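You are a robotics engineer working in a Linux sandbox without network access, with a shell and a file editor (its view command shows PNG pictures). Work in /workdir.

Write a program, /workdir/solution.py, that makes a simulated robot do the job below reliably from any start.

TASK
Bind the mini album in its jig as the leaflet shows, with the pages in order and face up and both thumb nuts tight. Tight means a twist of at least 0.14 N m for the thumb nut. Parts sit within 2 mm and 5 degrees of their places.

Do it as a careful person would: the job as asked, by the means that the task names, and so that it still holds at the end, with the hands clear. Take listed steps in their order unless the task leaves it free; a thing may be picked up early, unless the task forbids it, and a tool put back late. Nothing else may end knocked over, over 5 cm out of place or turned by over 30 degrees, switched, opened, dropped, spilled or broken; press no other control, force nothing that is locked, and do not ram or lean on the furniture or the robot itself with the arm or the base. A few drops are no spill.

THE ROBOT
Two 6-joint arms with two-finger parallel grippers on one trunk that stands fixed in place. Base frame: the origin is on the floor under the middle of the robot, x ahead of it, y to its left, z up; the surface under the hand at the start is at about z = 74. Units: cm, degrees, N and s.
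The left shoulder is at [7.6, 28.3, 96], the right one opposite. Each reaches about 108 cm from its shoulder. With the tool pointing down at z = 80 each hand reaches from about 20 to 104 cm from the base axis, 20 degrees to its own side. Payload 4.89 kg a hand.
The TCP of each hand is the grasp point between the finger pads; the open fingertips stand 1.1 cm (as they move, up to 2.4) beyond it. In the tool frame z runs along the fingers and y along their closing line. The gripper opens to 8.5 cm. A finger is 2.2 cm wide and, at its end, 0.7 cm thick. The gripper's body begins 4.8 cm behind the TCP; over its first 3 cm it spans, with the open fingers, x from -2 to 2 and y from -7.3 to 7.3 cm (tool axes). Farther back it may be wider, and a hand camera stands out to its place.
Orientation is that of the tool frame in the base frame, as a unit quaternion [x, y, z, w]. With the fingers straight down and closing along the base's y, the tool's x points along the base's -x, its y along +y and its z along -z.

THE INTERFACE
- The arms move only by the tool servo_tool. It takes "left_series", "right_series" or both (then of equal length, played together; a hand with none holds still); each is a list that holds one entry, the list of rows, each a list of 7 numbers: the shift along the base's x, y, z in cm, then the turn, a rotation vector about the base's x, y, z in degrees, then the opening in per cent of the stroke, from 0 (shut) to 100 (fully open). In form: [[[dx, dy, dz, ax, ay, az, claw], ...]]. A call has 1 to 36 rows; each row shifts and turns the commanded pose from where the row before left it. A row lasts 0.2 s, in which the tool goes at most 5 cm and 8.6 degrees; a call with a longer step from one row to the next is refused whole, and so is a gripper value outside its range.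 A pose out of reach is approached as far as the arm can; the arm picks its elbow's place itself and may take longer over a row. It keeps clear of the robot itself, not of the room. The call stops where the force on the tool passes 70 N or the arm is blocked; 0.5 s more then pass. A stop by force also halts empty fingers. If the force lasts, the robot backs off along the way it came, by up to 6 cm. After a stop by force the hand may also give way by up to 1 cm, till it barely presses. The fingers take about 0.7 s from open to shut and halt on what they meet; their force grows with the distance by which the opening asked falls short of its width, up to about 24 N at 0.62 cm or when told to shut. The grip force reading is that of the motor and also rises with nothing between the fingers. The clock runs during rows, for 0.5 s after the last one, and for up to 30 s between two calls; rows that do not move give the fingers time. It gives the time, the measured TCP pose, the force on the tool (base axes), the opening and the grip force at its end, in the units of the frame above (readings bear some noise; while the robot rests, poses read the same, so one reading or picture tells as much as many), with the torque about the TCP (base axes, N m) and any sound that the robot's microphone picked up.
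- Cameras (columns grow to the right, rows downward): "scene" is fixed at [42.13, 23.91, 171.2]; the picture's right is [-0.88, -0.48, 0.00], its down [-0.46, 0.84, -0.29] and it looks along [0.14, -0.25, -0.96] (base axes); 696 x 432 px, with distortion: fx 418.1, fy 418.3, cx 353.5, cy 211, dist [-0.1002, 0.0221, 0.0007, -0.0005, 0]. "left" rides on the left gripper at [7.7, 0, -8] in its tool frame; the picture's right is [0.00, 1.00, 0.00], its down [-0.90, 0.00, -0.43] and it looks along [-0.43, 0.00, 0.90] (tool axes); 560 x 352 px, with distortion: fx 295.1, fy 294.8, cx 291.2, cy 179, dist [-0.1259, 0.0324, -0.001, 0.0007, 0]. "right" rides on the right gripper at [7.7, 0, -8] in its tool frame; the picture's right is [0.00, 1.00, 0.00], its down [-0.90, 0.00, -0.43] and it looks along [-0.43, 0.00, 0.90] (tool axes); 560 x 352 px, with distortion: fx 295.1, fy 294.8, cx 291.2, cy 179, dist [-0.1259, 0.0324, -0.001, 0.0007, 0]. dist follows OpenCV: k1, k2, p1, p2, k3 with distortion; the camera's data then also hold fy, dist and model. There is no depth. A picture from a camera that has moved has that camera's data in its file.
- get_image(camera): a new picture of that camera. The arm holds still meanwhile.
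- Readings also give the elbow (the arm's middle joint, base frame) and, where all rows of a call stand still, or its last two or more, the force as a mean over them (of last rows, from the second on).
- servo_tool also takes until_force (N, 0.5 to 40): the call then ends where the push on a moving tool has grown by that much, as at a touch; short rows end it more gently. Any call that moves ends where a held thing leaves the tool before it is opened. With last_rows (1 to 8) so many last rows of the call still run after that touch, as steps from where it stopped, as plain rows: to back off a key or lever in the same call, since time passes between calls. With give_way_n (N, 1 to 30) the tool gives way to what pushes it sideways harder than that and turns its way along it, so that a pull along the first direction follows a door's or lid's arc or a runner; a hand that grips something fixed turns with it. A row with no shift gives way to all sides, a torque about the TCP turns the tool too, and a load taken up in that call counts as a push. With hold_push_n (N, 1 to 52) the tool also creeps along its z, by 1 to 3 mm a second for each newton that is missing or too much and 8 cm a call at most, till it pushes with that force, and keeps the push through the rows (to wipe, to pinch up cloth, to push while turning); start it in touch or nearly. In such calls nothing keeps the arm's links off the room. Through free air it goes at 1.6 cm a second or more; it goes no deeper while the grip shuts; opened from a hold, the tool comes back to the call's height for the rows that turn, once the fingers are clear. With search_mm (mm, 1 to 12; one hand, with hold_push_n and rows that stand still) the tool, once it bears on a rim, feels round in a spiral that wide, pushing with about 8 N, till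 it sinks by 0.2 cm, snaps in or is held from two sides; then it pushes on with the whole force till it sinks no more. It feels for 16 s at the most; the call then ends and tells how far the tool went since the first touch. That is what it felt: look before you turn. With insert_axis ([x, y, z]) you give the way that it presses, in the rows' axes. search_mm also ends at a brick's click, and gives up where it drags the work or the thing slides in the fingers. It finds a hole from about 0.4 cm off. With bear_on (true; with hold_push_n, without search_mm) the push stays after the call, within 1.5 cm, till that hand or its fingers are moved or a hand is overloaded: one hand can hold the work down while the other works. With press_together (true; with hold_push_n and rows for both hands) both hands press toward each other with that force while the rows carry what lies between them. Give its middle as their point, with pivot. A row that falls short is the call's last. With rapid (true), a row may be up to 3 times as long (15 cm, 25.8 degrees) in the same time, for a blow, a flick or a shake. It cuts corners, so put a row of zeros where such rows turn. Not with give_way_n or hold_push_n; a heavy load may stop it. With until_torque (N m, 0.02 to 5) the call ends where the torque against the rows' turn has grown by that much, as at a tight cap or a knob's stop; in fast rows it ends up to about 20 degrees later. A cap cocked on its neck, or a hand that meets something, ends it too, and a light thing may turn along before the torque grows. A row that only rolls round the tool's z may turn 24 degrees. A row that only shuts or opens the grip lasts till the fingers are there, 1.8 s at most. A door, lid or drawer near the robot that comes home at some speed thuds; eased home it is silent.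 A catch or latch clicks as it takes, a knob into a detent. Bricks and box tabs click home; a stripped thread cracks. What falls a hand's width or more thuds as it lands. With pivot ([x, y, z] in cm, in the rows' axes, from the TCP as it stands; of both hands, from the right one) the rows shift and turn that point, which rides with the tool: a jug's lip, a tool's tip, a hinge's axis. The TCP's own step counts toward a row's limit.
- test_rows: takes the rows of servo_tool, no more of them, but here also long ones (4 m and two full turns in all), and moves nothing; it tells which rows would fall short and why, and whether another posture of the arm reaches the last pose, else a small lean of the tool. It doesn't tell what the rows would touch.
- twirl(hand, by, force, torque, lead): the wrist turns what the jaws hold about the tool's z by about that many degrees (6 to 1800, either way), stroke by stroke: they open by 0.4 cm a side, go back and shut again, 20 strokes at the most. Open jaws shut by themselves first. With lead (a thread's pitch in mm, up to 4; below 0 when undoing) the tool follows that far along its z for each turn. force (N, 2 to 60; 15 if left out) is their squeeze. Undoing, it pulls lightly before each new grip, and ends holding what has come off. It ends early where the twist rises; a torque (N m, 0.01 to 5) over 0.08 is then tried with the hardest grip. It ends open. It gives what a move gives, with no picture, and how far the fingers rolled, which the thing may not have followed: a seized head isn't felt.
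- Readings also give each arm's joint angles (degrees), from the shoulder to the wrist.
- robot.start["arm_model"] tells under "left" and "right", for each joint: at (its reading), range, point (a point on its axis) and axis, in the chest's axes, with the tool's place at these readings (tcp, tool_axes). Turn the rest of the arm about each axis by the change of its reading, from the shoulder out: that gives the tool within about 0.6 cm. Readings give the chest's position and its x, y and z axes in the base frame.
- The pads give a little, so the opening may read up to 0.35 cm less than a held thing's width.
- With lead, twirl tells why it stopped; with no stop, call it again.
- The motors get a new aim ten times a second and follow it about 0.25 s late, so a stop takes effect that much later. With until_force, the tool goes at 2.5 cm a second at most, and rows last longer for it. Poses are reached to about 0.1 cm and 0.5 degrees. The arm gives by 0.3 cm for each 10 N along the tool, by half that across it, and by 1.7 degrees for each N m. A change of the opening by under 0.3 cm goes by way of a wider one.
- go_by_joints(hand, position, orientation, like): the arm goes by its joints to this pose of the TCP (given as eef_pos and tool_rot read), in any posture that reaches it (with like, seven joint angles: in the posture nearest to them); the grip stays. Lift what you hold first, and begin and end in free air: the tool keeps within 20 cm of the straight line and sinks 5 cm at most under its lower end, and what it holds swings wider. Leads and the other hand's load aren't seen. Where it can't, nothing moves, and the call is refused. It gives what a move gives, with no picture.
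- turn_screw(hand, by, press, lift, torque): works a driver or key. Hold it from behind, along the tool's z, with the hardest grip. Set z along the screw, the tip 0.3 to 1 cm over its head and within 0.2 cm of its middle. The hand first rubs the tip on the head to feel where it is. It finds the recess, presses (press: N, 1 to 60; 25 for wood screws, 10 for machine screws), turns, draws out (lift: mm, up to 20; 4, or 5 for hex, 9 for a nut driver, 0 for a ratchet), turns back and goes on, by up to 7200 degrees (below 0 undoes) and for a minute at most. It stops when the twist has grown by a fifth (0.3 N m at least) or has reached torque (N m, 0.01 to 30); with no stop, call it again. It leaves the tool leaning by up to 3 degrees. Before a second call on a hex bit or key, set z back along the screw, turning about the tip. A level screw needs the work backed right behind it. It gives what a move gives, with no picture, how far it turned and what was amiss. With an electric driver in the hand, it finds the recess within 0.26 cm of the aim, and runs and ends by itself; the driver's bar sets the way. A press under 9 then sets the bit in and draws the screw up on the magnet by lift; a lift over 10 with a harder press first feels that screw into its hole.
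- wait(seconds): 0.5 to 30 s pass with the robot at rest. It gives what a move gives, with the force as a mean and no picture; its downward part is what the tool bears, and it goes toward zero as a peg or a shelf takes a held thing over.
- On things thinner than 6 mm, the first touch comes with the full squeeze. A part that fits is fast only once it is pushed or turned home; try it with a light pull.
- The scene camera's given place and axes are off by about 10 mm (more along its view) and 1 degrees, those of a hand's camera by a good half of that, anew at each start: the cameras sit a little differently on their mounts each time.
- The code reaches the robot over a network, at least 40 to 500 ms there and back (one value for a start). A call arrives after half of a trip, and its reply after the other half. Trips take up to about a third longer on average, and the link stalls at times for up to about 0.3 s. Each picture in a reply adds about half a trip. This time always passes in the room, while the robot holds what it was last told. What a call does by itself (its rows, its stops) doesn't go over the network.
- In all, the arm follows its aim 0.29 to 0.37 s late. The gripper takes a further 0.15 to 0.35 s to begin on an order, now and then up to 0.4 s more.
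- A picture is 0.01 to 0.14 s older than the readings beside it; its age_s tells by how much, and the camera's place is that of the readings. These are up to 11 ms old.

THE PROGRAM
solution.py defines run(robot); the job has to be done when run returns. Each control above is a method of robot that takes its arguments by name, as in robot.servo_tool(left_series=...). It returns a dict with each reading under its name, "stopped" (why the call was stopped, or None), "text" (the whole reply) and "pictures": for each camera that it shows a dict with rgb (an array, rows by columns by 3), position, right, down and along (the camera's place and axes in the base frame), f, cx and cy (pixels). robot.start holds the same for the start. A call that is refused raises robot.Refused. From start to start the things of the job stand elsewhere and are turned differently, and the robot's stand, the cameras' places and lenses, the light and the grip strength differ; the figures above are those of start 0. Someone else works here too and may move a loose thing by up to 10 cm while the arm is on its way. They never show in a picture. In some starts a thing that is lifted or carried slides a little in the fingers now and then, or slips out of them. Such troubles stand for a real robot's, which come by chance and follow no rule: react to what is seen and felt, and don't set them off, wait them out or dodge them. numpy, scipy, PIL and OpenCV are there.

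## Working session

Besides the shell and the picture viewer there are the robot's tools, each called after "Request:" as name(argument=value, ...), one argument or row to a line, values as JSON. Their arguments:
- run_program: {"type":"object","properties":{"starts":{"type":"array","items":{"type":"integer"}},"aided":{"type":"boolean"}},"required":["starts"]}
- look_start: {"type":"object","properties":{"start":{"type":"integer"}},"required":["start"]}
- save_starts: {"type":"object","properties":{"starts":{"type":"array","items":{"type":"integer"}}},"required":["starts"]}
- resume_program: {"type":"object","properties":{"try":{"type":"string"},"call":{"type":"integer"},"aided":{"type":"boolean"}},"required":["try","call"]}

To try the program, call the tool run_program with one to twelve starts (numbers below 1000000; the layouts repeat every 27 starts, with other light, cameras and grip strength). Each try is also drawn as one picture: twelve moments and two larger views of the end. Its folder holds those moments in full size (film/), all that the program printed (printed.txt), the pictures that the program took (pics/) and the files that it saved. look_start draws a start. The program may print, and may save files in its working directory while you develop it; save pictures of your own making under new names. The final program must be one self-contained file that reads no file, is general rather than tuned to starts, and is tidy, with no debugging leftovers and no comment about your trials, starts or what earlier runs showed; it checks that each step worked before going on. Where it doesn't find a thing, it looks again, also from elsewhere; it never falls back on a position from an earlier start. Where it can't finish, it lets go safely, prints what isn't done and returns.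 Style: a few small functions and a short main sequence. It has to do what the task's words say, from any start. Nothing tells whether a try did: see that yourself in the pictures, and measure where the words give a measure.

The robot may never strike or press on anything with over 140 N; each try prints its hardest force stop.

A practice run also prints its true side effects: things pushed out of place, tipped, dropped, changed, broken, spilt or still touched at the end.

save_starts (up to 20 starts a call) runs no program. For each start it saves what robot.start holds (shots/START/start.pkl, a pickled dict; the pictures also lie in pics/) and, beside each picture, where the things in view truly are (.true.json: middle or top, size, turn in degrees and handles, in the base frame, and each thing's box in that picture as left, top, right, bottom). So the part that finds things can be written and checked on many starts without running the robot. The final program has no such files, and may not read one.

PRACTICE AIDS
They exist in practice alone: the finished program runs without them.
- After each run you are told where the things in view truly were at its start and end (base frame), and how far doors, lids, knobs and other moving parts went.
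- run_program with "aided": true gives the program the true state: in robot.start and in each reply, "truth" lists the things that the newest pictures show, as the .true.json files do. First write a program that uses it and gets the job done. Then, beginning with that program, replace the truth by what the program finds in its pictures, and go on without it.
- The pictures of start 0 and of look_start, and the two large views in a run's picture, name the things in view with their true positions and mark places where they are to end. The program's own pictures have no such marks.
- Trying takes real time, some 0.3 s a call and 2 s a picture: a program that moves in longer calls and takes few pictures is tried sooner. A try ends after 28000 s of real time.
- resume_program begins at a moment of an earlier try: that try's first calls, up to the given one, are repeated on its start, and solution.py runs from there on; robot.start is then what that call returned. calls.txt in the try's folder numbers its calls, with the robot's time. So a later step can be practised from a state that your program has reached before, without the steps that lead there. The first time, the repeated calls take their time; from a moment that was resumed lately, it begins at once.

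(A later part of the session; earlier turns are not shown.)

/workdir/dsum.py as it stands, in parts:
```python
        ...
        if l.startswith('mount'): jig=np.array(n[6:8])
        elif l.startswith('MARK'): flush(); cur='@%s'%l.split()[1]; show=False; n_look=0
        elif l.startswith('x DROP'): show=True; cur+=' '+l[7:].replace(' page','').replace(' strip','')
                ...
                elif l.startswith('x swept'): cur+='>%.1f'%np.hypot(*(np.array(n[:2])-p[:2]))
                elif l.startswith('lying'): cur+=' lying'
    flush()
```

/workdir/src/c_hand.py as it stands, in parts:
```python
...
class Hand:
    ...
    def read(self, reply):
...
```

Request:
run_program(
  starts=[1,3,5,7,9,11,13,15,18,20,22,24],
)

```text
start 1: the program ran to its end; ended at 453 s after 243 calls; force stops 0; side effects: none; picture: runs/032_start1/film.png
truly, at the start (base frame, cm): album page middle [73.8, -18.6, 75.4], turned -90.0 degrees; spacer strip middle [97.8, 34.1, 75.3], turned -74.0 degrees; album page middle [90.8, 32.0, 75.4], turned -74.0 degrees; spacer strip middle [91.3, -18.5, 75.3], turned -90.0 degrees; album page middle [74.7, 27.3, 75.4], turned -74.0 degrees; spacer strip middle [96.6, -18.5, 75.3], turned -90.0 degrees; album page middle [82.8, 29.7, 75.3], turned -74.0 degrees; album cover middle [82.8, -18.6, 75.3], turned -90.0 degrees; thumb nut middle [98.6, 4.9, 74.7], turned -148.0 degrees; thumb nut middle [65.8, -7.3, 74.7], turned 1.0 degrees; ribbed rest middle [85.5, 30.5, 74.6], turned -74.0 degrees
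truly, at the end (base frame, cm): album page middle [81.2, 3.0, 75.7], turned -90.0 degrees; spacer strip middle [83.0, 3.1, 75.9], turned -90.0 degrees; album page middle [90.8, 32.0, 75.4], turned -74.0 degrees; spacer strip middle [91.3, -18.5, 75.3], turned -90.0 degrees; spacer strip middle [96.6, -18.5, 75.3], turned -90.0 degrees; album page middle [82.8, 29.7, 75.3], turned -74.0 degrees; album cover middle [82.8, -18.6, 75.3], turned -90.0 degrees; thumb nut middle [98.6, 4.9, 74.7], turned -148.0 degrees; thumb nut middle [65.8, -7.3, 74.7], turned 1.0 degrees; album back board middle [81.1, 3.0, 76.8], turned -90.0 degrees; ribbed rest middle [84.8, -18.5, 74.6], turned -90.0 degrees; ribbed rest middle [85.5, 30.5, 74.6], turned -74.0 degrees; leaflet middle [118.1, 12.2, 87.1], turned -89.0 degrees; clock tower middle [71.7, -64.0, 76.0], turned -90.0 degrees; house roof middle [83.7, -60.5, 77.9], turned -90.0 degrees
ok 0

start 3: the program ran to its end; ended at 1170 s after 660 calls; force stops 0; side effects: none; picture: runs/032_start3/film.png
truly, at the start (base frame, cm): album page middle [66.3, -25.1, 75.4], turned -108.0 degrees; spacer strip middle [92.9, 20.5, 75.3], turned -94.0 degrees; album page middle [85.7, 21.0, 75.4], turned -94.0 degrees; spacer strip middle [83.0, -30.5, 75.3], turned -108.0 degrees; album page middle [68.9, 22.3, 75.4], turned -94.0 degrees; spacer strip middle [88.1, -32.1, 75.3], turned -108.0 degrees; album page middle [77.3, 21.7, 75.3], turned -94.0 degrees; album cover middle [74.9, -27.9, 75.3], turned -108.0 degrees; thumb nut middle [82.0, 10.4, 74.7], turned 80.0 degrees; thumb nut middle [82.1, -14.4, 74.7], turned 72.0 degrees; ribbed rest middle [76.8, -28.5, 74.6], turned -108.0 degrees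; ribbed rest middle [80.2, 21.4, 74.6], turned -94.0 degrees; album back board middle [76.1, -2.0, 76.8], turned -90.0 degrees
truly, at the end (base frame, cm): album page middle [76.3, -2.0, 75.7], turned -90.0 degrees; spacer strip middle [82.8, 4.0, 74.7], turned -74.0 degrees; album page middle [85.7, 21.0, 75.4], turned -94.0 degrees; spacer strip middle [83.0, -30.5, 75.3], turned -108.0 degrees; album page middle [68.9, 22.3, 75.4], turned -94.0 degrees; spacer strip middle [88.1, -32.1, 75.3], turned -108.0 degrees; album page middle [77.3, 21.7, 75.3], turned -94.0 degrees; album cover middle [74.9, -27.9, 75.3], turned -108.0 degrees; thumb nut middle [82.2, 10.5, 74.7], turned 81.0 degrees; thumb nut middle [82.1, -14.4, 74.7], turned 72.0 degrees; album back board middle [76.1, -2.0, 76.8], turned -90.0 degrees; ribbed rest middle [80.2, 21.4, 74.6], turned -94.0 degrees; ribbed rest middle [76.8, -28.5, 74.6], turned -108.0 degrees; clock tower middle [66.7, -69.0, 76.0], turned -90.0 degrees; leaflet middle [109.3, 4.2, 87.1], turned -86.0 degrees; house roof middle [78.7, -65.5, 77.9], turned -90.0 degrees
FAILED no loose spacer strip was found 0

start 5: the program ran to its end; ended at 1237 s after 654 calls; force stops 0; side effects: none; picture: runs/032_start5/film.png
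truly, at the start (base frame, cm): album page middle [72.3, -26.6, 75.4], turned -87.0 degrees; spacer strip middle [90.9, 29.5, 75.3], turned -71.0 degrees; album page middle [84.0, 27.2, 75.4], turned -71.0 degrees; spacer strip middle [89.7, -25.8, 75.3], turned -87.0 degrees; album page middle [68.1, 21.8, 75.4], turned -71.0 degrees; spacer strip middle [95.0, -25.5, 75.3], turned -87.0 degrees; album page middle [76.0, 24.5, 75.3], turned -71.0 degrees; album cover middle [81.3, -26.2, 75.3], turned -87.0 degrees; thumb nut middle [76.7, -15.6, 74.7], turned 103.0 degrees; thumb nut middle [94.9, -0.2, 74.7], turned 160.0 degrees; ribbed rest middle [78.8, 25.4, 74.6], turned -71.0 degrees; ribbed rest middle [83.3, -26.1, 74.6], turned -87.0 degrees; album back board middle [81.1, -2.0, 76.8], turned -90.0 degrees
truly, at the end (base frame, cm): album page middle [81.2, -2.0, 75.7], turned -90.0 degrees; spacer strip middle [90.9, 29.5, 75.3], turned -71.0 degrees; album page middle [84.0, 27.2, 75.4], turned -71.0 degrees; spacer strip middle [89.7, -25.8, 75.3], turned -87.0 degrees; album page middle [68.1, 21.8, 75.4], turned -71.0 degrees; spacer strip middle [83.1, -2.0, 78.0], turned -88.0 degrees; album page middle [76.0, 24.5, 75.3], turned -71.0 degrees; album cover middle [81.3, -26.2, 75.3], turned -87.0 degrees; thumb nut middle [76.7, -15.6, 74.7], turned 103.0 degrees; thumb nut middle [94.9, -0.2, 74.7], turned 160.0 degrees; album back board middle [81.1, -2.0, 76.8], turned -90.0 degrees; ribbed rest middle [78.8, 25.4, 74.6], turned -71.0 degrees; ribbed rest middle [83.3, -26.1, 74.6], turned -87.0 degrees; leaflet middle [116.7, -9.7, 87.1], turned -91.0 degrees; clock tower middle [71.7, -69.0, 76.0], turned -90.0 degrees
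FAILED no loose spacer strip was found 0

start 7: the program ran to its end; ended at 297 s after 183 calls; force stops 0; side effects: none; picture: runs/032_start7/film.png
truly, at the start (base frame, cm): album page middle [66.5, -18.6, 75.4], turned -84.0 degrees; spacer strip middle [90.6, 33.3, 75.3], turned -87.0 degrees; album page middle [83.3, 32.9, 75.4], turned -87.0 degrees; spacer strip middle [83.9, -16.9, 75.3], turned -84.0 degrees; album page middle [66.5, 32.2, 75.4], turned -87.0 degrees; spacer strip middle [89.2, -16.4, 75.3], turned -84.0 degrees; album page middle [74.9, 32.6, 75.3], turned -87.0 degrees; album cover middle [75.5, -17.8, 75.3], turned -84.0 degrees; thumb nut middle [94.5, 0.7, 74.7], turned -48.0 degrees; thumb nut middle [92.6, 19.4, 74.7], turned -42.0 degrees; ribbed rest middle [77.8, 32.7, 74.6], turned -87.0 degrees; ribbed rest middle [77.5, -17.6, 74.6], turned -84.0 degrees; album back board middle [76.1, 8.0, 76.8], turned -90.0 degrees
truly, at the end (base frame, cm): album page middle [76.1, 8.0, 75.7], turned -90.0 degrees; spacer strip middle [78.0, 8.0, 75.9], turned -90.0 degrees; album page middle [83.3, 32.9, 75.4], turned -87.0 degrees; spacer strip middle [83.9, -16.9, 75.3], turned -84.0 degrees; album page middle [66.5, 32.2, 75.4], turned -87.0 degrees; spacer strip middle [89.2, -16.4, 75.3], turned -84.0 degrees; album page middle [74.9, 32.6, 75.3], turned -87.0 degrees; album cover middle [75.5, -17.8, 75.3], turned -84.0 degrees; thumb nut middle [94.5, 0.7, 74.7], turned -48.0 degrees; thumb nut middle [92.6, 19.4, 74.7], turned -42.0 degrees; album back board middle [76.1, 8.0, 76.8], turned -90.0 degrees; ribbed rest middle [77.8, 32.7, 74.6], turned -87.0 degrees; ribbed rest middle [77.5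, -17.6, 74.6], turned -84.0 degrees; leaflet middle [108.3, 0.8, 87.1], turned -90.0 degrees; clock tower middle [66.7, -59.0, 76.0], turned -90.0 degrees; house roof middle [78.7, -55.5, 77.9], turned -90.0 degrees
ok 3

start 9: the program ran to its end; ended at 523 s after 275 calls; force stops 0; side effects: none; picture: runs/032_start9/film.png
truly, at the start (base frame, cm): album page middle [61.8, -25.1, 75.4], turned -88.0 degrees; spacer strip middle [89.5, 28.9, 75.3], turned -92.0 degrees; album page middle [82.2, 29.1, 75.4], turned -92.0 degrees; spacer strip middle [79.3, -24.5, 75.3], turned -88.0 degrees; album page middle [65.4, 29.7, 75.4], turned -92.0 degrees; spacer strip middle [84.6, -24.3, 75.3], turned -88.0 degrees; album page middle [73.8, 29.4, 75.3], turned -92.0 degrees; album cover middle [70.8, -24.8, 75.3], turned -88.0 degrees; thumb nut middle [53.8, 25.6, 74.7], turned -79.0 degrees; thumb nut middle [57.6, -8.8, 74.7], turned 43.0 degrees; ribbed rest middle [76.7, 29.3, 74.6], turned -92.0 degrees; album back board middle [71.1, 3.0, 76.8], turned -90.0 degrees; ribbed rest middle [72.8, -24.7, 74.6], turned -88.0 degrees
truly, at the end (base frame, cm): album page middle [71.2, 3.0, 75.7], turned -90.0 degrees; spacer strip middle [76.3, 14.0, 74.7], turned -81.0 degrees; album page middle [82.2, 29.1, 75.4], turned -92.0 degrees; spacer strip middle [79.3, -24.5, 75.3], turned -88.0 degrees; album page middle [65.4, 29.7, 75.4], turned -92.0 degrees; spacer strip middle [84.6, -24.3, 75.3], turned -88.0 degrees; album page middle [73.8, 29.4, 75.3], turned -92.0 degrees; album cover middle [70.8, -24.8, 75.3], turned -88.0 degrees; thumb nut middle [53.8, 25.6, 74.7], turned -79.0 degrees; thumb nut middle [57.6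, -8.8, 74.7], turned 43.0 degrees; ribbed rest middle [72.8, -24.7, 74.6], turned -88.0 degrees; ribbed rest middle [76.7, 29.3, 74.6], turned -92.0 degrees; clock tower middle [61.7, -64.0, 76.0], turned -90.0 degrees; house roof middle [73.7, -60.5, 77.9], turned -90.0 degrees; tower spire middle [60.2, -72.5, 76.5], turned -90.0 degrees; album back board middle [71.1, 3.0, 76.8], turned -90.0 degrees
FAILED the right arm was stopped on its way: it fell short 2

start 11: the program ran to its end; ended at 305 s after 171 calls; force stops 0; side effects: none; picture: runs/032_start11/film.png
truly, at the start (base frame, cm): album page middle [73.9, -31.2, 75.4], turned -77.0 degrees; spacer strip middle [96.5, 20.8, 75.3], turned -90.0 degrees; album page middle [89.2, 20.8, 75.4], turned -90.0 degrees; spacer strip middle [91.0, -27.4, 75.3], turned -77.0 degrees; album page middle [72.4, 20.8, 75.4], turned -90.0 degrees; spacer strip middle [96.2, -26.2, 75.3], turned -77.0 degrees; album page middle [80.8, 20.8, 75.3], turned -90.0 degrees; album cover middle [82.7, -29.2, 75.3], turned -77.0 degrees; thumb nut middle [66.1, -7.1, 74.7], turned -101.0 degrees; thumb nut middle [91.9, 0.0, 74.7], turned 69.0 degrees; ribbed rest middle [84.7, -28.8, 74.6], turned -77.0 degrees; album back board middle [81.1, -2.0, 76.8], turned -90.0 degrees; ribbed rest middle [83.7, 20.8, 74.6], turned -90.0 degrees
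truly, at the end (base frame, cm): album page middle [81.1, -2.1, 75.7], turned -90.0 degrees; spacer strip middle [82.9, -2.0, 75.9], turned -90.0 degrees; album page middle [89.2, 20.8, 75.4], turned -90.0 degrees; spacer strip middle [91.0, -27.4, 75.3], turned -77.0 degrees; album page middle [72.4, 20.8, 75.4], turned -90.0 degrees; spacer strip middle [96.2, -26.2, 75.3], turned -77.0 degrees; album page middle [80.8, 20.8, 75.3], turned -90.0 degrees; album cover middle [82.7, -29.2, 75.3], turned -77.0 degrees; thumb nut middle [66.1, -7.1, 74.7], turned -101.0 degrees; thumb nut middle [91.9, 0.0, 74.7], turned 69.0 degrees; album back board middle [81.1, -2.1, 76.8], turned -90.0 degrees; ribbed rest middle [83.7, 20.8, 74.6], turned -90.0 degrees; ribbed rest middle [84.7, -28.8, 74.6], turned -77.0 degrees; leaflet middle [116.0, -0.1, 87.1], turned -89.0 degrees
ok 2

start 13: the program ran to its end; ended at 414 s after 268 calls; force stops 0; side effects: none; picture: runs/032_start13/film.png
truly, at the start (base frame, cm): album page middle [66.1, -18.7, 75.4], turned -112.0 degrees; spacer strip middle [88.0, 28.2, 75.3], turned -66.0 degrees; album page middle [81.3, 25.2, 75.4], turned -66.0 degrees; spacer strip middle [82.3, -25.1, 75.3], turned -112.0 degrees; album page middle [65.9, 18.5, 75.4], turned -66.0 degrees; spacer strip middle [87.3, -27.1, 75.3], turned -112.0 degrees; album page middle [73.6, 21.9, 75.3], turned -66.0 degrees; album cover middle [74.4, -22.0, 75.3], turned -112.0 degrees; thumb nut middle [87.7, -0.8, 74.7], turned -33.0 degrees; thumb nut middle [90.9, 6.2, 74.7], turned 141.0 degrees; ribbed rest middle [76.3, 23.0, 74.6], turned -66.0 degrees; ribbed rest middle [76.3, -22.7, 74.6], turned -112.0 degrees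; album back board middle [76.1, -2.0, 76.8], turned -90.0 degrees
truly, at the end (base frame, cm): album page middle [76.3, -2.1, 75.7], turned -90.0 degrees; spacer strip middle [78.0, -2.0, 75.9], turned -91.0 degrees; album page middle [81.3, 25.2, 75.4], turned -66.0 degrees; spacer strip middle [82.3, -25.1, 75.3], turned -112.0 degrees; album page middle [65.9, 18.5, 75.4], turned -66.0 degrees; spacer strip middle [87.3, -27.1, 75.3], turned -112.0 degrees; album page middle [73.6, 21.9, 75.3], turned -66.0 degrees; album cover middle [74.4, -22.0, 75.3], turned -112.0 degrees; thumb nut middle [87.7, -0.8, 74.7], turned -33.0 degrees; thumb nut middle [90.9, 6.2, 74.7], turned 141.0 degrees; album back board middle [76.1, -2.0, 76.8], turned -90.0 degrees; ribbed rest middle [76.3, -22.7, 74.6], turned -112.0 degrees; ribbed rest middle [76.3, 23.0, 74.6], turned -66.0 degrees; leaflet middle [111.4, -10.4, 87.1], turned -89.0 degrees
ok 0

start 15: the program ran to its end; ended at 1460 s after 706 calls; force stops 0; side effects: none; picture: runs/032_start15/film.png
truly, at the start (base frame, cm): album page middle [74.2, -33.6, 75.4], turned -64.0 degrees; spacer strip middle [103.2, 24.6, 75.3], turned -94.0 degrees; album page middle [95.9, 25.1, 75.4], turned -94.0 degrees; spacer strip middle [90.0, -26.1, 75.3], turned -64.0 degrees; album page middle [79.1, 26.4, 75.4], turned -94.0 degrees; spacer strip middle [94.7, -23.8, 75.3], turned -64.0 degrees; album page middle [87.5, 25.8, 75.3], turned -94.0 degrees; album cover middle [82.3, -29.7, 75.3], turned -64.0 degrees; thumb nut middle [79.8, 10.8, 74.7], turned -28.0 degrees; thumb nut middle [68.2, -2.4, 74.7], turned 89.0 degrees; ribbed rest middle [84.1, -28.9, 74.6], turned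 -64.0 degrees; ribbed rest middle [90.4, 25.5, 74.6], turned -94.0 degrees
truly, at the end (base frame, cm): album page middle [86.2, -2.1, 75.7], turned -90.0 degrees; spacer strip middle [96.2, 12.3, 74.1], turned -99.0 degrees; album page middle [95.9, 25.1, 75.4], turned -94.0 degrees; spacer strip middle [90.0, -26.1, 75.3], turned -64.0 degrees; album page middle [79.1, 26.4, 75.4], turned -94.0 degrees; spacer strip middle [94.7, -23.8, 75.3], turned -64.0 degrees; album page middle [87.5, 25.8, 75.3], turned -94.0 degrees; album cover middle [82.3, -29.7, 75.3], turned -64.0 degrees; thumb nut middle [79.8, 10.8, 74.7], turned -28.0 degrees; thumb nut middle [68.2, -2.4, 74.7], turned 89.0 degrees; album back board middle [86.1, -2.0, 76.8], turned -90.0 degrees; ribbed rest middle [90.4, 25.5, 74.6], turned -94.0 degrees; leaflet middle [120.9, -7.2, 87.1], turned -89.0 degrees; ribbed rest middle [84.1, -28.9, 74.6], turned -64.0 degrees
FAILED no loose spacer strip was found 0

start 18: the program ran to its end; ended at 489 s after 290 calls; force stops 0; side effects: none; picture: runs/032_start18/film.png
truly, at the start (base frame, cm): album page middle [74.9, -22.0, 75.4], turned -94.0 degrees; spacer strip middle [100.9, 21.8, 75.3], turned -92.0 degrees; album page middle [93.6, 22.1, 75.4], turned -92.0 degrees; spacer strip middle [92.3, -23.0, 75.3], turned -94.0 degrees; album page middle [76.8, 22.8, 75.4], turned -92.0 degrees; spacer strip middle [97.6, -23.4, 75.3], turned -94.0 degrees; album page middle [85.2, 22.4, 75.3], turned -92.0 degrees; album cover middle [83.8, -22.5, 75.3], turned -94.0 degrees; thumb nut middle [75.3, -10.2, 74.7], turned 107.0 degrees; thumb nut middle [96.1, -2.2, 74.7], turned -17.0 degrees; ribbed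 rest middle [85.8, -22.6, 74.6], turned -94.0 degrees; album back board middle [86.1, -2.0, 76.8], turned -90.0 degrees; ribbed rest middle [88.1, 22.3, 74.6], turned -92.0 degrees
truly, at the end (base frame, cm): album page middle [86.1, -2.1, 75.7], turned -90.0 degrees; spacer strip middle [92.7, -6.1, 74.1], turned -84.0 degrees; album page middle [93.6, 22.1, 75.4], turned -92.0 degrees; spacer strip middle [92.3, -23.0, 75.3], turned -94.0 degrees; album page middle [76.8, 22.8, 75.4], turned -92.0 degrees; spacer strip middle [97.6, -23.4, 75.3], turned -94.0 degrees; album page middle [85.2, 22.4, 75.3], turned -92.0 degrees; album cover middle [83.8, -22.5, 75.3], turned -94.0 degrees; thumb nut middle [75.3, -10.2, 74.7], turned 107.0 degrees; thumb nut middle [96.1, -2.2, 74.7], turned -17.0 degrees; album back board middle [86.1, -2.0, 76.8], turned -90.0 degrees; ribbed rest middle [85.8, -22.6, 74.6], turned -94.0 degrees; ribbed rest middle [88.1, 22.3, 74.6], turned -92.0 degrees; leaflet middle [122.7, -9.4, 87.1], turned -91.0 degrees
FAILED the spacer strip did not get onto the posts 3

start 20: the program ran to its end; ended at 1282 s after 647 calls; force stops 0; side effects: none; picture: runs/032_start20/film.png
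truly, at the start (base frame, cm): album page middle [63.4, -20.9, 75.4], turned -90.0 degrees; spacer strip middle [89.0, 18.1, 75.3], turned -106.0 degrees; album page middle [82.0, 20.1, 75.4], turned -106.0 degrees; spacer strip middle [80.9, -21.0, 75.3], turned -90.0 degrees; album page middle [65.8, 24.7, 75.4], turned -106.0 degrees; spacer strip middle [86.2, -21.0, 75.3], turned -90.0 degrees; album page middle [73.9, 22.4, 75.3], turned -106.0 degrees; album cover middle [72.4, -21.0, 75.3], turned -90.0 degrees; thumb nut middle [89.4, 6.2, 74.7], turned 152.0 degrees; thumb nut middle [60.6, 4.3, 74.7], turned 35.0 degrees; ribbed rest middle [74.4, -21.0, 74.6], turned -90.0 degrees; ribbed rest middle [76.7, 21.6, 74.6], turned -106.0 degrees; album back board middle [71.1, 3.0, 76.8], turned -90.0 degrees
truly, at the end (base frame, cm): 
FAILED no loose spacer strip was found 3

start 22: the program ran to its end; ended at 822 s after 409 calls; force stops 0; side effects: none; picture: runs/032_start22/film.png
truly, at the start (base frame, cm): album page middle [69.1, -22.9, 75.4], turned -93.0 degrees; spacer strip middle [95.4, 29.8, 75.3], turned -90.0 degrees; album page middle [88.1, 29.7, 75.4], turned -90.0 degrees; spacer strip middle [86.6, -23.9, 75.3], turned -93.0 degrees; album page middle [71.3, 29.7, 75.4], turned -90.0 degrees; spacer strip middle [91.9, -24.2, 75.3], turned -93.0 degrees; album page middle [79.7, 29.7, 75.3], turned -90.0 degrees; album cover middle [78.1, -23.4, 75.3], turned -93.0 degrees; thumb nut middle [71.2, 13.5, 74.7], turned -137.0 degrees; thumb nut middle [92.8, 3.7, 74.7], turned -37.0 degrees; ribbed rest middle [80.1, -23.5, 74.6], turned -93.0 degrees; album back board middle [81.1, 3.0, 76.8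], turned -90.0 degrees; ribbed rest middle [82.6, 29.7, 74.6], turned -90.0 degrees
truly, at the end (base frame, cm): album page middle [81.2, 3.0, 75.7], turned -90.0 degrees; spacer strip middle [82.4, 3.3, 76.5], turned -90.0 degrees; album page middle [88.1, 29.7, 75.4], turned -90.0 degrees; spacer strip middle [86.6, -23.9, 75.3], turned -93.0 degrees; album page middle [71.3, 29.7, 75.4], turned -90.0 degrees; spacer strip middle [91.9, -24.2, 75.3], turned -93.0 degrees; album page middle [79.7, 29.7, 75.3], turned -90.0 degrees; album cover middle [78.1, -23.4, 75.3], turned -93.0 degrees; thumb nut middle [71.2, 13.5, 74.7], turned -137.0 degrees; thumb nut middle [92.8, 3.7, 74.7], turned -37.0 degrees; ribbed rest middle [82.6, 29.7, 74.6], turned -90.0 degrees; album back board middle [81.1, 3.0, 76.8], turned -90.0 degrees; ribbed rest middle [80.1, -23.5, 74.6], turned -93.0 degrees; leaflet middle [116.4, -1.4, 87.1], turned -88.0 degrees; clock tower middle [71.7, -64.0, 76.0], turned -90.0 degrees; house roof middle [83.7, -60.5, 77.9], turned -90.0 degrees
FAILED no loose spacer strip was found 2

start 24: the program ran to its end; ended at 265 s after 163 calls; force stops 0; side effects: none; picture: runs/032_start24/film.png
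truly, at the start (base frame, cm): album page middle [75.1, -22.1, 75.4], turned -88.0 degrees; spacer strip middle [96.3, 30.5, 75.3], turned -76.0 degrees; album page middle [89.3, 28.8, 75.4], turned -76.0 degrees; spacer strip middle [92.6, -21.6, 75.3], turned -88.0 degrees; album page middle [73.0, 24.6, 75.4], turned -76.0 degrees; spacer strip middle [97.9, -21.5, 75.3], turned -88.0 degrees; album page middle [81.1, 26.7, 75.3], turned -76.0 degrees; album cover middle [84.1, -21.9, 75.3], turned -88.0 degrees; thumb nut middle [71.2, -7.3, 74.7], turned -169.0 degrees; thumb nut middle [99.6, -7.9, 74.7], turned -13.0 degrees; ribbed rest middle [83.9, 27.4, 74.6], turned -76.0 degrees; album back board middle [81.1, 3.0, 76.8], turned -90.0 degrees; ribbed rest middle [86.1, -21.8, 74.6], turned -88.0 degrees
truly, at the end (base frame, cm): album page middle [81.2, 3.0, 75.7], turned -90.0 degrees; spacer strip middle [96.3, 30.5, 75.3], turned -76.0 degrees; album page middle [89.3, 28.8, 75.4], turned -76.0 degrees; spacer strip middle [92.6, -21.6, 75.3], turned -88.0 degrees; album page middle [73.0, 24.6, 75.4], turned -76.0 degrees; spacer strip middle [83.1, 3.0, 75.9], turned -90.0 degrees; album page middle [81.1, 26.7, 75.3], turned -76.0 degrees; album cover middle [84.1, -21.9, 75.3], turned -88.0 degrees; thumb nut middle [71.2, -7.3, 74.7], turned -169.0 degrees; thumb nut middle [99.6, -7.9, 74.7], turned -13.0 degrees; album back board middle [81.1, 3.0, 76.8], turned -90.0 degrees; ribbed rest middle [83.9, 27.4, 74.6], turned -76.0 degrees; ribbed rest middle [86.1, -21.8, 74.6], turned -88.0 degrees; leaflet middle [114.8, 3.5, 87.1], turned -87.0 degrees; clock tower middle [71.7, -64.0, 76.0], turned -90.0 degrees; house roof middle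 [83.7, -60.5, 77.9], turned -90.0 degrees
ok 0
```

```bash
cd /workdir; python3 dsum.py 032 6 "" all | cut -c1-420
```

```text
== 032_start1
@77 spacer 5 6 6 (0)
@93 spacer 5 7 6 (0)
@111 spacer 2 6 6 (0)
@167 spacer 2 -0 6 (0)
@198 spacer 2 7 6 (0)
== 032_start11
@80 spacer 2 0 6 (0)
@124 spacer 3 -4 6 (0)
@162 spacer 2 -4 6 (0)
== 032_start13
@80 spacer 5 8 6 (0)
@97 spacer 5 7 6 (0)
@116 spacer 4 8 6 (0)
@135 spacer 3 -2 6 (0)
@240 spacer 5 -3 6 (0)
== 032_start15
@79 spacer 3 10 7 (0)
@204 spacer 3 4 6 (0)
@253 spacer 4 10 6 (0)
@270 spacer 3 3 6 (0)
@287 spacer 4 7 6 (0)
== 032_start18
@72 spacer 2 1 6 (0)
@118 spacer 3 -7 6 (0)
== 032_start20
@78 spacer 3 3 6 (0)
@94 spacer 3 -0 6 (0)
== 032_start22
@71 spacer 4 5 6 (0)
@89 spacer 8 11 6 (0)
@107 spacer 2 0 6 (0)
== 032_start24
@73 spacer 2 -0 6 (0)
@92 spacer 9 5 6 (0)
@111 spacer 8 9 6 (0)
@129 spacer 4 5 6 (0)
@148 spacer 2 0 6 (0)
== 032_start3
@71 spacer 4 7 6 (0)
@88 spacer 4 5 6 (0)
@119 spacer 7 10 7 (0)
@290 spacer 6 8 6 (0)
@307 spacer 4 7 6 (0)
== 032_start5
@73 spacer 2 -1 6 (0)
@89 spacer 2 -1 6 (0)
@106 spacer 2 0 6 (0)
@137 spacer 3 -1 6 (0)
@457 spacer 1 -3 7 (0)
== 032_start7
@71 spacer 2 4 6 (0)
@179 spacer 2 -0 6 (0)
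== 032_start9
@89 spacer 6 10 6 (0)
@105 spacer 4 6 6 (0)
@122 spacer 5 14 6 (0)
```

```bash
cd /workdir; sed -i "s/elif l.startswith('MARK'): flush/elif l.startswith('MARK') and ('dropped' in l or 'spacer' not in cur): flush/" dsum.py; sed -i "s/                elif l.startswith('lying')/                elif l.startswith('x caught'): cur+='c'\n                elif l.startswith('lying')/" dsum.py; python3 dsum.py 032 7 "" | cut -c1-520
```

```text
== 032_start1
@111 spacer 2 6 6 | [7.1 0.5 74.24 y-94 t0] G0,0,-4 w0.6 !!grip | [7.1 0.5 74.24 y-94 t0] G0,0,-4 w0.6 !!grip | [7.6 0.4 74.24 y-97 t0] Sle74.1>5.0 | [8.2 5.3 74.59 y-97 t0] G0,0,0 w1.5 (4)
@198 spacer 2 7 6 | [3.5 7.9 75.68 y-85 t14] G-4,0,0 w0.7 !!grip | [3.8 8.0 75.61 y-84 t14] G-1,0,0 w1.5 (2)
== 032_start11
@80 spacer 2 0 6 | [6.5 0.3 74.31 y-93 t0] a0.96 f0.53 | [6.5 0.3 74.52 y-94 t6] a0.89 f0.54 | [6.5 0.2 74.70 y-94 t16] Sre74.1>4.9 | [6.2 -4.7 74.31 y-94 t0] Sre74.0>4.9 | [5.8 -9.4 74.31 y-94 t0] G0,0,-2 w1.5 (5)
@124 spacer 3 -4 6 | [4.8 -1.9 75.51 y-99 t0] G2,2,4 w0.7 !!grip | [6.4 -2.2 74.31 y-94 t0] Sre74.1>4.9 | [6.0 -6.8 74.31 y-94 t0] G0,0,-4 w1.5 (3)
== 032_start13
@135 spacer 3 -2 6 | [3.6 0.3 76.09 y-92 t1] G-1,0,0 w0.7 !!grip | [4.1 0.4 75.64 y-90 t13] G-13,0,0 w0.9 !!grip | [4.2 0.4 75.57 y-90 t4] Sft76.0c>5.0 | [4.3 0.3 75.74 y-90 t4] G-4,0,0 w0.8 !!grip | [5.1 0.3 75.50 y-91 t0] G-8,0,0 w0.6 !!grip | [4.6 0.3 75.50 y-91 t0] G-8,0,0 w1.0 !!grip | [4.7 0.2 75.50 y-90 t0] Sft75.5c>5.0 (8)
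== 032_start15
@79 spacer 3 10 7 | [0.0 8.8 75.42 y180 t0] Sne75.3c>5.0 | [4.0 10.5 75.42 y-95 t0] Slt76.6c>4.8 | [2.7 10.4 75.45 y-101 t9] G-9,-6,0 w1.5 (3)
@204 spacer 3 4 6 | [2.9 3.6 76.14 y-86 t2] G0,0,-3 w0.7 !!grip | [3.2 3.5 76.24 y-87 t2] G-2,0,-3 w0.6 !!grip | [3.5 4.1 76.65 y-88 t4] a0.68 f0.75 | [3.6 3.2 75.70 y-88 t4] G-1,-2,-3 w1.5 (4)
@287 spacer 4 7 6 | [3.9 3.0 76.12 y-89 t5] G-4,2,-3 w0.7 !!grip | [4.4 2.8 75.21 y-90 t8] Sft75.9c>1.2 | [5.0 2.8 75.20 y-90 t3] Sle75.4>4.9 | [5.7 5.4 74.91 y-90 t49] Slt75.3c>5.0 | [7.5 5.5 74.68 y-91 t3] G-9,-6,0 w0.7 !!grip | [7.5 5.4 74.62 y-91 t2] G-9,-6,0 w0.6 !!grip | [7.5 5.4 74.71 y-91 t3] Sle74.2>4.9 (17)
== 032_start18
@72 spacer 2 1 6 | [7.0 1.3 74.48 y-85 t0] G-2,-20,-2 !!fing | [7.1 1.4 74.30 y-85 t0] Sre74.6>4.9 | [6.7 -2.0 74.30 y-93 t0] Sre74.2>5.0 | [6.5 -6.7 74.30 y-93 t0] G0,0,-4 w1.5 (4)
@118 spacer 3 -7 6 | [4.2 -2.6 75.29 y-87 t5] Sft75.9c>1.4 | [4.2 -2.7 75.63 y-88 t6] G-4,-14,-4 w0.6 !!grip | [4.6 -2.6 75.41 y-79 t4] Srt75.7c>4.9 | [5.0 -3.4 75.50 y-78 t0] G0,-12,-4 w0.7 !!grip | [4.5 -3.5 75.45 y-77 t6] Srt76.0c>5.0 | [4.6 -3.8 75.38 y-76 t8] Srt75.9c>4.9 | [5.0 -4.5 75.50 y-76 t0] G2,0,-4 w0.7 !!grip (14)
== 032_start20
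@94 spacer 3 -0 6 | [4.7 1.9 75.61 y-106 t5] G4,0,1 w0.6 !!grip | [5.1 1.9 75.47 y-102 t0] G0,-10,0 w0.7 !!grip | [6.1 3.4 79.10 y-89 t25] a0.57 f0.78 | [6.1 3.1 78.64 y-89 t24] a0.63 f0.83 | [6.4 2.5 76.49 y-91 t13] a0.85 f0.54 | [6.7 3.9 74.62 y-93 t59] a0.52 f0.72 | [6.6 1.8 74.54 y-92 t3] a0.86 f0.47 (69)
== 032_start22
@107 spacer 2 0 6 | [0.9 0.4 76.30 y-90 t1] G1,0,0 w0.8 !!grip | [0.9 0.4 76.32 y-90 t0] G0,0,0 w0.8 !!grip | [-0.2 8.8 75.34 y180 t0] Sne75.3c>4.9 | [-0.5 8.8 75.34 y180 t0] Snt75.2c>5.0 | [-0.2 8.8 75.34 y180 t0] Sne75.3c>5.1 | [-0.5 8.8 75.34 y180 t0] Snt75.0c>5.0 (6)
== 032_start24
== 032_start3
@88 spacer 4 5 6 | [3.5 5.4 76.08 y-86 t2] G2,0,-1 w0.8 !!grip | [4.0 5.3 75.75 y-90 t36] G24,-10,-3 w1.5 (2)
@119 spacer 7 10 7 | [6.8 7.2 74.72 y-100 t3] G3,0,-3 !!fing | [6.9 7.4 74.94 y-100 t7] G7,0,-3 !!fing | [6.9 7.2 74.79 y-100 t3] Sft74.3c>4.9 | [7.3 7.1 74.86 y-100 t2] G1,0,-2 w0.7 !!grip | [7.5 7.1 74.81 y-101 t4] G3,0,-1 w0.6 !!grip | [7.2 6.8 74.33 y-100 t0] G0,0,-2 w0.6 !!grip | [7.5 7.0 74.73 y-101 t4] G-3,0,0 w0.8 !!grip (14)
@307 spacer 4 7 6 | [5.3 6.8 74.66 y-79 t5] a0.66 f0.90 | [5.3 7.9 76.76 y-80 t22] a0.54 f0.78 | [5.4 6.9 74.81 y-79 t4] a0.60 f0.91 | [5.3 6.8 74.74 y-79 t2] a0.56 f0.91 | [5.4 7.1 75.72 y-80 t19] a0.65 f0.88 | [5.4 7.2 75.99 y-80 t16] a0.59 f0.90 | [0.0 8.8 75.43 y180 t0] Sne75.3c>5.1 (20)
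== 032_start5
@106 spacer 2 0 6 | [0.1 -0.1 76.16 y-87 t2] G2,0,0 w0.7 !!grip | [0.4 -0.1 76.08 y-90 t1] G0,0,0 w1.5 (2)
@137 spacer 3 -1 6 | [3.0 -1.4 75.93 y-90 t0] G0,0,0 w0.7 !!grip | [3.5 -1.3 75.50 y-91 t0] Sft76.0c>5.0 | [3.8 -1.3 75.49 y-91 t0] Sft75.8c>4.9 | [4.3 -1.4 75.71 y-92 t4] a0.80 f0.52 | [4.3 -1.3 75.39 y-92 t6] Sft75.8c>4.9 | [5.0 -1.4 75.49 y-90 t0] G0,0,0 w0.8 !!grip | [5.2 -0.5 75.40 y-90 t0] Sfe75.2c>4.6 (36)
@457 spacer 1 -3 7 | [-0.2 8.8 75.43 y180 t0] Sne75.3c>4.9 | [0.0 8.5 75.43 y180 t0] Sne75.3c>5.1 | [0.2 8.5 75.43 y180 t0] Sne75.3c>5.1 | [0.0 8.5 75.43 y180 t0] Sne75.3c>5.0 (4)
== 032_start7
@71 spacer 2 4 6 | [6.3 4.4 74.32 y-88 t0] Sft74.3c>5.0 | [6.5 4.4 74.32 y-88 t0] Sft74.3c>5.0 | [6.9 5.4 75.15 y-87 t3] G0,0,2 w0.7 !!grip | [6.7 5.4 75.30 y-88 t8] G-4,0,3 w0.7 !!grip | [6.8 4.4 74.32 y-88 t0] Sft74.3c>5.0 | [7.0 4.4 74.32 y-88 t0] Sft74.2c>5.0 | [7.4 4.4 74.32 y-88 t0] Sft74.2c>5.0 (10)
== 032_start9
@122 spacer 5 14 6 | [-5.5 -2.8 75.38 y-90 t0] Sne75.2c>5.2 | [-5.5 -2.8 75.38 y-90 t0] Sne75.2>4.9 | [-5.5 3.8 75.38 y-90 t0] Snt75.0c>5.1 (3)
```

```bash
cd /workdir; cat > t7.py <<'E'
import glob,re,numpy as np
rows=[]
for f in sorted(glob.glob('runs/032*/notes.txt')+glob.glob('runs/030*/notes.txt')):
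    L=open(f).read().split('\n'); k=None; jig=None
    for i,l in enumerate(L):
        n=[float(x) for x in re.findall(r'-?\d+\.?\d*',l)]
        if l.startswith('mount'): jig=np.array(n[6:8])
        if l.startswith('look '): k=l.split()[1]; p=n; t=''
        if l.startswith('lean'): lean=n
        if l.startswith('touch'): t+='T%.1f'%n[5]
        if l.startswith('grip ') and k=='spacer' and abs(p[1]-jig[1])<12 and abs(lean[0])<5 and abs(lean[1])<5:
            tip=n[2]-2.39; ptop=p[2]
            rows.append((n[6]>1.3,'%s [%.1f %.1f %.2f t%.0f] G%d,%d,%d bite%.2f tip%.2f d%.2f F%s %s w%.2f dx%.2f'%(f[5:-10].replace('_start','.'),p[0]-jig[0],p[1]-jig[1],p[2],p[4],*lean[:4],tip,ptop-tip,np.round(n[3:6],1),t,n[6],n[0]-p[0])))
for ok,r in sorted(rows): print(int(ok),r)
E
python3 t7.py
```

```text
0 030.13 [5.0 -2.9 75.49 t0] G0,0,-1 bite0.30 tip75.62 d-0.13 F[ 0.1 -0.1  0. ] T0.9T0.0 w0.62 dx-0.06
0 030.17 [4.1 3.7 75.70 t9] G0,-2,-4 bite0.11 tip75.44 d0.26 F[-0.1  0.3  0.3]  w0.67 dx0.64
0 030.19 [3.0 5.0 76.44 t3] G0,0,-1 bite0.70 tip75.98 d0.46 F[-2.1  0.3  3.9]  w0.66 dx0.02
0 030.7 [0.9 -0.3 76.26 t4] G0,0,0 bite0.33 tip76.56 d-0.30 F[-1.  -0.3  7.9]  w0.50 dx0.23
0 032.1 [3.5 7.9 75.68 t14] G-4,0,0 bite0.13 tip75.80 d-0.12 F[-0.3 -0.1  0.4] T0.5T0.6 w0.68 dx-0.16
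0 032.1 [7.1 0.5 74.24 t0] G0,0,-4 bite0.30 tip74.28 d-0.04 F[0.  0.2 0.4] T0.0T-0.2 w0.61 dx0.39
0 032.1 [7.1 0.5 74.24 t0] G0,0,-4 bite0.30 tip74.33 d-0.09 F[ 0.   0.2 -0. ] T0.4T0.9 w0.64 dx0.35
0 032.11 [4.8 -1.9 75.51 t0] G2,2,4 bite0.21 tip75.31 d0.20 F[ 0.  -0.1  0.1]  w0.67 dx0.51
0 032.13 [3.6 0.3 76.09 t1] G-1,0,0 bite0.41 tip75.84 d0.25 F[-0.3  0.2  2.3]  w0.65 dx-0.01
0 032.13 [4.3 0.3 75.74 t4] G-4,0,0 bite0.13 tip75.54 d0.20 F[-0.3  0.1  1.7]  w0.79 dx0.23
0 032.15 [2.9 3.6 76.14 t2] G0,0,-3 bite0.44 tip75.97 d0.17 F[-1.3 -0.   4. ]  w0.68 dx-0.22
0 032.15 [3.2 3.5 76.24 t2] G-2,0,-3 bite0.56 tip75.94 d0.30 F[-1.  -0.   4.9]  w0.60 dx-0.19
0 032.15 [3.9 3.0 76.12 t5] G-4,2,-3 bite0.53 tip75.85 d0.27 F[-0.3  0.   0.4]  w0.70 dx-0.12
0 032.18 [5.0 -4.5 75.50 t0] G2,0,-4 bite0.22 tip75.25 d0.25 F[-0.3 -0.4  2.1]  w0.66 dx0.87
0 032.20 [4.7 1.9 75.61 t5] G4,0,1 bite0.11 tip75.59 d0.02 F[-0.1  0.   0.1]  w0.64 dx-0.02
0 032.20 [6.4 2.2 76.08 t12] G2,0,0 bite0.86 tip75.39 d0.69 F[ 0.1  0.2 -0.1]  w0.74 dx0.04
0 032.22 [0.9 0.4 76.30 t1] G1,0,0 bite0.42 tip76.11 d0.19 F[-4.5  0.3  6. ] T0.6T3.4 w0.84 dx-0.13
0 032.22 [0.9 0.4 76.32 t0] G0,0,0 bite0.43 tip76.16 d0.16 F[-4.5  1.5  7. ]  w0.80 dx-0.14
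0 032.3 [12.7 6.1 74.87 t4] G0,0,0 bite0.68 tip74.27 d0.60 F[-0.5  0.   1.9]  w0.68 dx-0.08
0 032.3 [3.5 5.4 76.08 t2] G2,0,-1 bite0.39 tip75.89 d0.19 F[-0.3 -0.   3. ]  w0.78 dx-0.02
0 032.3 [6.6 6.0 74.65 t4] G4,0,4 bite0.52 tip74.07 d0.58 F[0.5 0.  2.4] T-0.6T-0.2 w0.66 dx1.30
0 032.3 [7.2 6.8 74.33 t0] G0,0,-2 bite0.30 tip74.25 d0.08 F[-0.9  1.   4.4]  w0.62 dx0.34
0 032.3 [7.3 7.1 74.86 t2] G1,0,-2 bite0.72 tip74.26 d0.60 F[-0.5 -0.2  1.6]  w0.72 dx0.39
0 032.3 [7.5 6.8 74.33 t0] G0,0,-1 bite0.30 tip74.26 d0.07 F[-0.1 -0.1  1.5]  w0.63 dx0.31
0 032.3 [7.5 7.0 74.73 t4] G-3,0,0 bite0.64 tip74.45 d0.28 F[ 0.3 -0.   0.1] T2.0T0.5 w0.76 dx-0.11
0 032.3 [7.5 7.1 74.81 t4] G3,0,-1 bite0.71 tip74.28 d0.53 F[0.5 0.4 1.5]  w0.61 dx0.35
0 032.3 [7.9 7.0 74.75 t3] G-3,0,0 bite0.65 tip74.28 d0.47 F[-0.2 -0.   1. ]  w0.75 dx-0.10
0 032.3 [8.1 6.9 74.67 t3] G-3,0,0 bite0.58 tip74.24 d0.43 F[-0.6  0.1  2.9]  w0.74 dx-0.14
0 032.5 [0.1 -0.1 76.16 t2] G2,0,0 bite0.19 tip76.20 d-0.04 F[-0.5  0.2  4.6]  w0.67 dx-0.10
0 032.5 [3.0 -1.4 75.93 t0] G0,0,0 bite0.24 tip75.92 d0.01 F[-1.3  0.5  5.3]  w0.66 dx0.06
0 032.5 [5.0 -1.4 75.49 t0] G0,0,0 bite0.30 tip75.24 d0.25 F[-1.1 -0.2  3.4]  w0.78 dx-0.05
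0 032.7 [6.7 5.4 75.30 t8] G-4,0,3 bite0.09 tip75.30 d0.00 F[-0.1  0.2  0.2]  w0.71 dx-0.04
0 032.7 [6.9 5.4 75.15 t3] G0,0,2 bite0.10 tip75.19 d-0.04 F[-0.   0.   0.2]  w0.73 dx0.12
1 030.0 [4.5 4.0 75.51 t4] G0,0,-4 bite0.31 tip75.14 d0.37 F[-0.2 -0.1  0.7]  w1.49 dx0.71
1 030.1 [3.6 -4.7 76.12 t2] G0,0,3 bite0.52 tip75.70 d0.42 F[-0.4  0.1  0.5] T1.2T1.4 w1.51 dx-0.03
1 030.10 [4.9 1.3 75.48 t0] G0,0,0 bite0.30 tip75.36 d0.12 F[0.4 0.1 0. ] T1.1T0.9 w1.43 dx0.04
1 030.10 [7.7 -8.2 74.22 t0] G0,0,0 bite0.30 tip74.04 d0.18 F[-0.2  0.   0.6] T1.5T0.9 w1.47 dx0.00
1 030.13 [2.2 6.3 75.96 t3] G0,0,0 bite0.28 tip75.74 d0.22 F[-0.2 -0.   0.6] T1.1T1.3 w1.45 dx0.04
1 030.17 [6.6 -10.1 74.33 t0] G0,0,0 bite0.30 tip74.04 d0.29 F[-0.9  0.4  2.7] T0.3T1.2 w1.45 dx0.13
1 030.19 [1.0 -0.4 76.74 t5] G0,0,0 bite0.40 tip76.41 d0.33 F[-0.1 -0.   1.3]  w1.50 dx0.11
1 030.19 [3.1 4.8 76.18 t2] G0,0,-1 bite0.53 tip75.72 d0.46 F[-1.7  0.1  4. ]  w1.55 dx0.10
1 030.19 [4.0 -9.1 75.73 t7] G0,0,0 bite0.57 tip75.22 d0.51 F[-0.9  0.3  3.2] T-0.1T2.0 w1.48 dx-0.09
1 030.4 [3.4 2.6 76.03 t2] G0,0,1 bite0.36 tip75.72 d0.31 F[-1.5  0.2  4.2]  w1.51 dx0.04
1 030.4 [5.1 0.0 75.48 t0] G0,0,0 bite0.30 tip75.24 d0.24 F[-1.3 -0.1  2.7] T1.1T1.3 w1.47 dx-0.04
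1 030.7 [0.4 -0.2 76.19 t0] G0,0,0 bite0.21 tip76.01 d0.18 F[-0.7  0.1  2.2]  w1.50 dx-0.05
1 032.1 [3.4 -0.4 75.98 t1] G1,0,0 bite0.35 tip75.75 d0.23 F[-1.1  0.3  4.2]  w1.50 dx-0.10
1 032.1 [3.8 8.0 75.61 t14] G-1,0,0 bite0.09 tip75.56 d0.05 F[-0.1 -0.1 -0. ]  w1.53 dx-0.03
1 032.1 [4.6 5.8 75.44 t0] G0,0,-3 bite0.30 tip75.22 d0.22 F[ 0.1 -0.   2. ]  w1.49 dx0.20
1 032.1 [8.2 5.3 74.59 t0] G0,0,0 bite0.64 tip74.04 d0.55 F[-0.2  0.1  0.5] T0.2T1.0 w1.46 dx0.00
1 032.11 [5.8 -9.4 74.31 t0] G0,0,-2 bite0.30 tip74.04 d0.27 F[-0.2  0.1  1.6]  w1.49 dx-0.22
1 032.11 [6.0 -6.8 74.31 t0] G0,0,-4 bite0.30 tip74.06 d0.25 F[ 0.1 -0.7  3. ] T1.0T2.2 w1.48 dx-0.37
1 032.13 [3.0 8.3 75.72 t12] G-1,0,0 bite0.21 tip75.58 d0.14 F[ 0.2 -0.3  0.1]  w1.53 dx0.06
1 032.13 [4.5 -5.0 75.50 t0] G0,0,-4 bite0.30 tip75.26 d0.24 F[-0.5  0.2  1.4]  w1.46 dx-0.05
1 032.13 [4.9 0.4 75.15 t3] G-1,0,2 bite0.09 tip75.20 d-0.05 F[-0.2 -0.2  1.2] T0.5T-0.3 w1.53 dx0.13
1 032.13 [7.1 6.6 74.26 t0] G0,0,2 bite0.30 tip74.04 d0.22 F[-0.2 -0.1  0.7] T0.4T0.0 w1.48 dx0.72
1 032.13 [7.2 7.6 74.26 t0] G0,0,-3 bite0.30 tip74.07 d0.19 F[0.2 0.  0.5] T0.2T0.4 w1.48 dx0.07
1 032.15 [3.0 3.0 75.94 t1] G0,-2,-4 bite0.33 tip75.72 d0.22 F[0.2 0.7 1.6]  w1.55 dx-0.42
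1 032.15 [3.6 3.2 75.70 t4] G-1,-2,-3 bite0.25 tip75.76 d-0.06 F[-0.4 -0.1  3.6]  w1.54 dx-0.30
1 032.18 [6.5 -6.7 74.30 t0] G0,0,-4 bite0.30 tip74.05 d0.25 F[-0.7 -0.2  3. ] T0.5T1.2 w1.51 dx-0.22
1 032.20 [3.3 3.4 75.95 t2] G2,0,2 bite0.29 tip75.72 d0.23 F[-0.3 -0.1  1.5]  w1.46 dx0.29
1 032.22 [3.4 5.5 75.98 t1] G1,0,-1 bite0.37 tip75.75 d0.23 F[-0.4  0.   1.5] T0.6T0.3 w1.49 dx0.05
1 032.22 [8.0 10.1 74.24 t0] G0,0,0 bite0.30 tip74.03 d0.21 F[-0.2 -0.   0.3] T-0.2T0.6 w1.47 dx-0.03
1 032.24 [11.6 8.2 74.19 t0] G-2,0,0 bite0.22 tip74.08 d0.11 F[0.1 0.1 0.2] T0.4T-0.1 w1.46 dx-0.08
1 032.24 [7.1 0.2 74.19 t0] G-2,-4,4 bite0.20 tip74.20 d-0.01 F[ 0.  -0.2  0.2] T0.9T0.2 w1.47 dx0.40
1 032.24 [8.4 9.3 74.19 t0] G0,0,0 bite0.30 tip74.02 d0.17 F[-0.  -0.2  0.4] T-0.3T0.5 w1.49 dx0.01
1 032.24 [9.3 4.3 74.19 t0] G0,-2,0 bite0.29 tip74.11 d0.08 F[-0.5 -0.   0.8] T0.2T2.0 w1.49 dx-0.09
1 032.3 [12.8 5.8 74.33 t0] G0,-2,0 bite0.29 tip74.08 d0.25 F[0.3 0.  0.5]  w1.47 dx0.11
1 032.3 [3.0 7.4 75.88 t12] G3,0,0 bite0.35 tip75.72 d0.16 F[-0.3  0.1  1. ]  w1.53 dx-0.04
1 032.3 [5.7 7.4 75.53 t0] G0,0,-1 bite0.30 tip75.24 d0.29 F[-0.3 -0.   0.4]  w1.52 dx0.13
1 032.5 [0.4 -0.1 76.08 t1] G0,0,0 bite0.15 tip76.01 d0.07 F[-0.4  0.1  1.2]  w1.47 dx-0.06
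1 032.5 [1.9 -1.1 77.73 t11] G0,0,0 bite0.85 tip77.04 d0.69 F[ 0.2 -0.   0. ]  w1.45 dx-0.08
1 032.5 [3.5 0.1 75.80 t2] G-1,0,0 bite0.15 tip75.76 d0.04 F[-0.4 -0.2  1.8]  w1.51 dx0.03
1 032.7 [8.0 4.3 74.32 t0] G0,0,0 bite0.30 tip74.05 d0.27 F[-0.3 -0.3  0.5] T-0.5T0.5 w1.46 dx0.00
1 032.9 [4.0 10.5 75.11 t9] G1,-2,0 bite0.09 tip74.92 d0.19 F[-0.1 -0.   0. ]  w1.50 dx0.07
```

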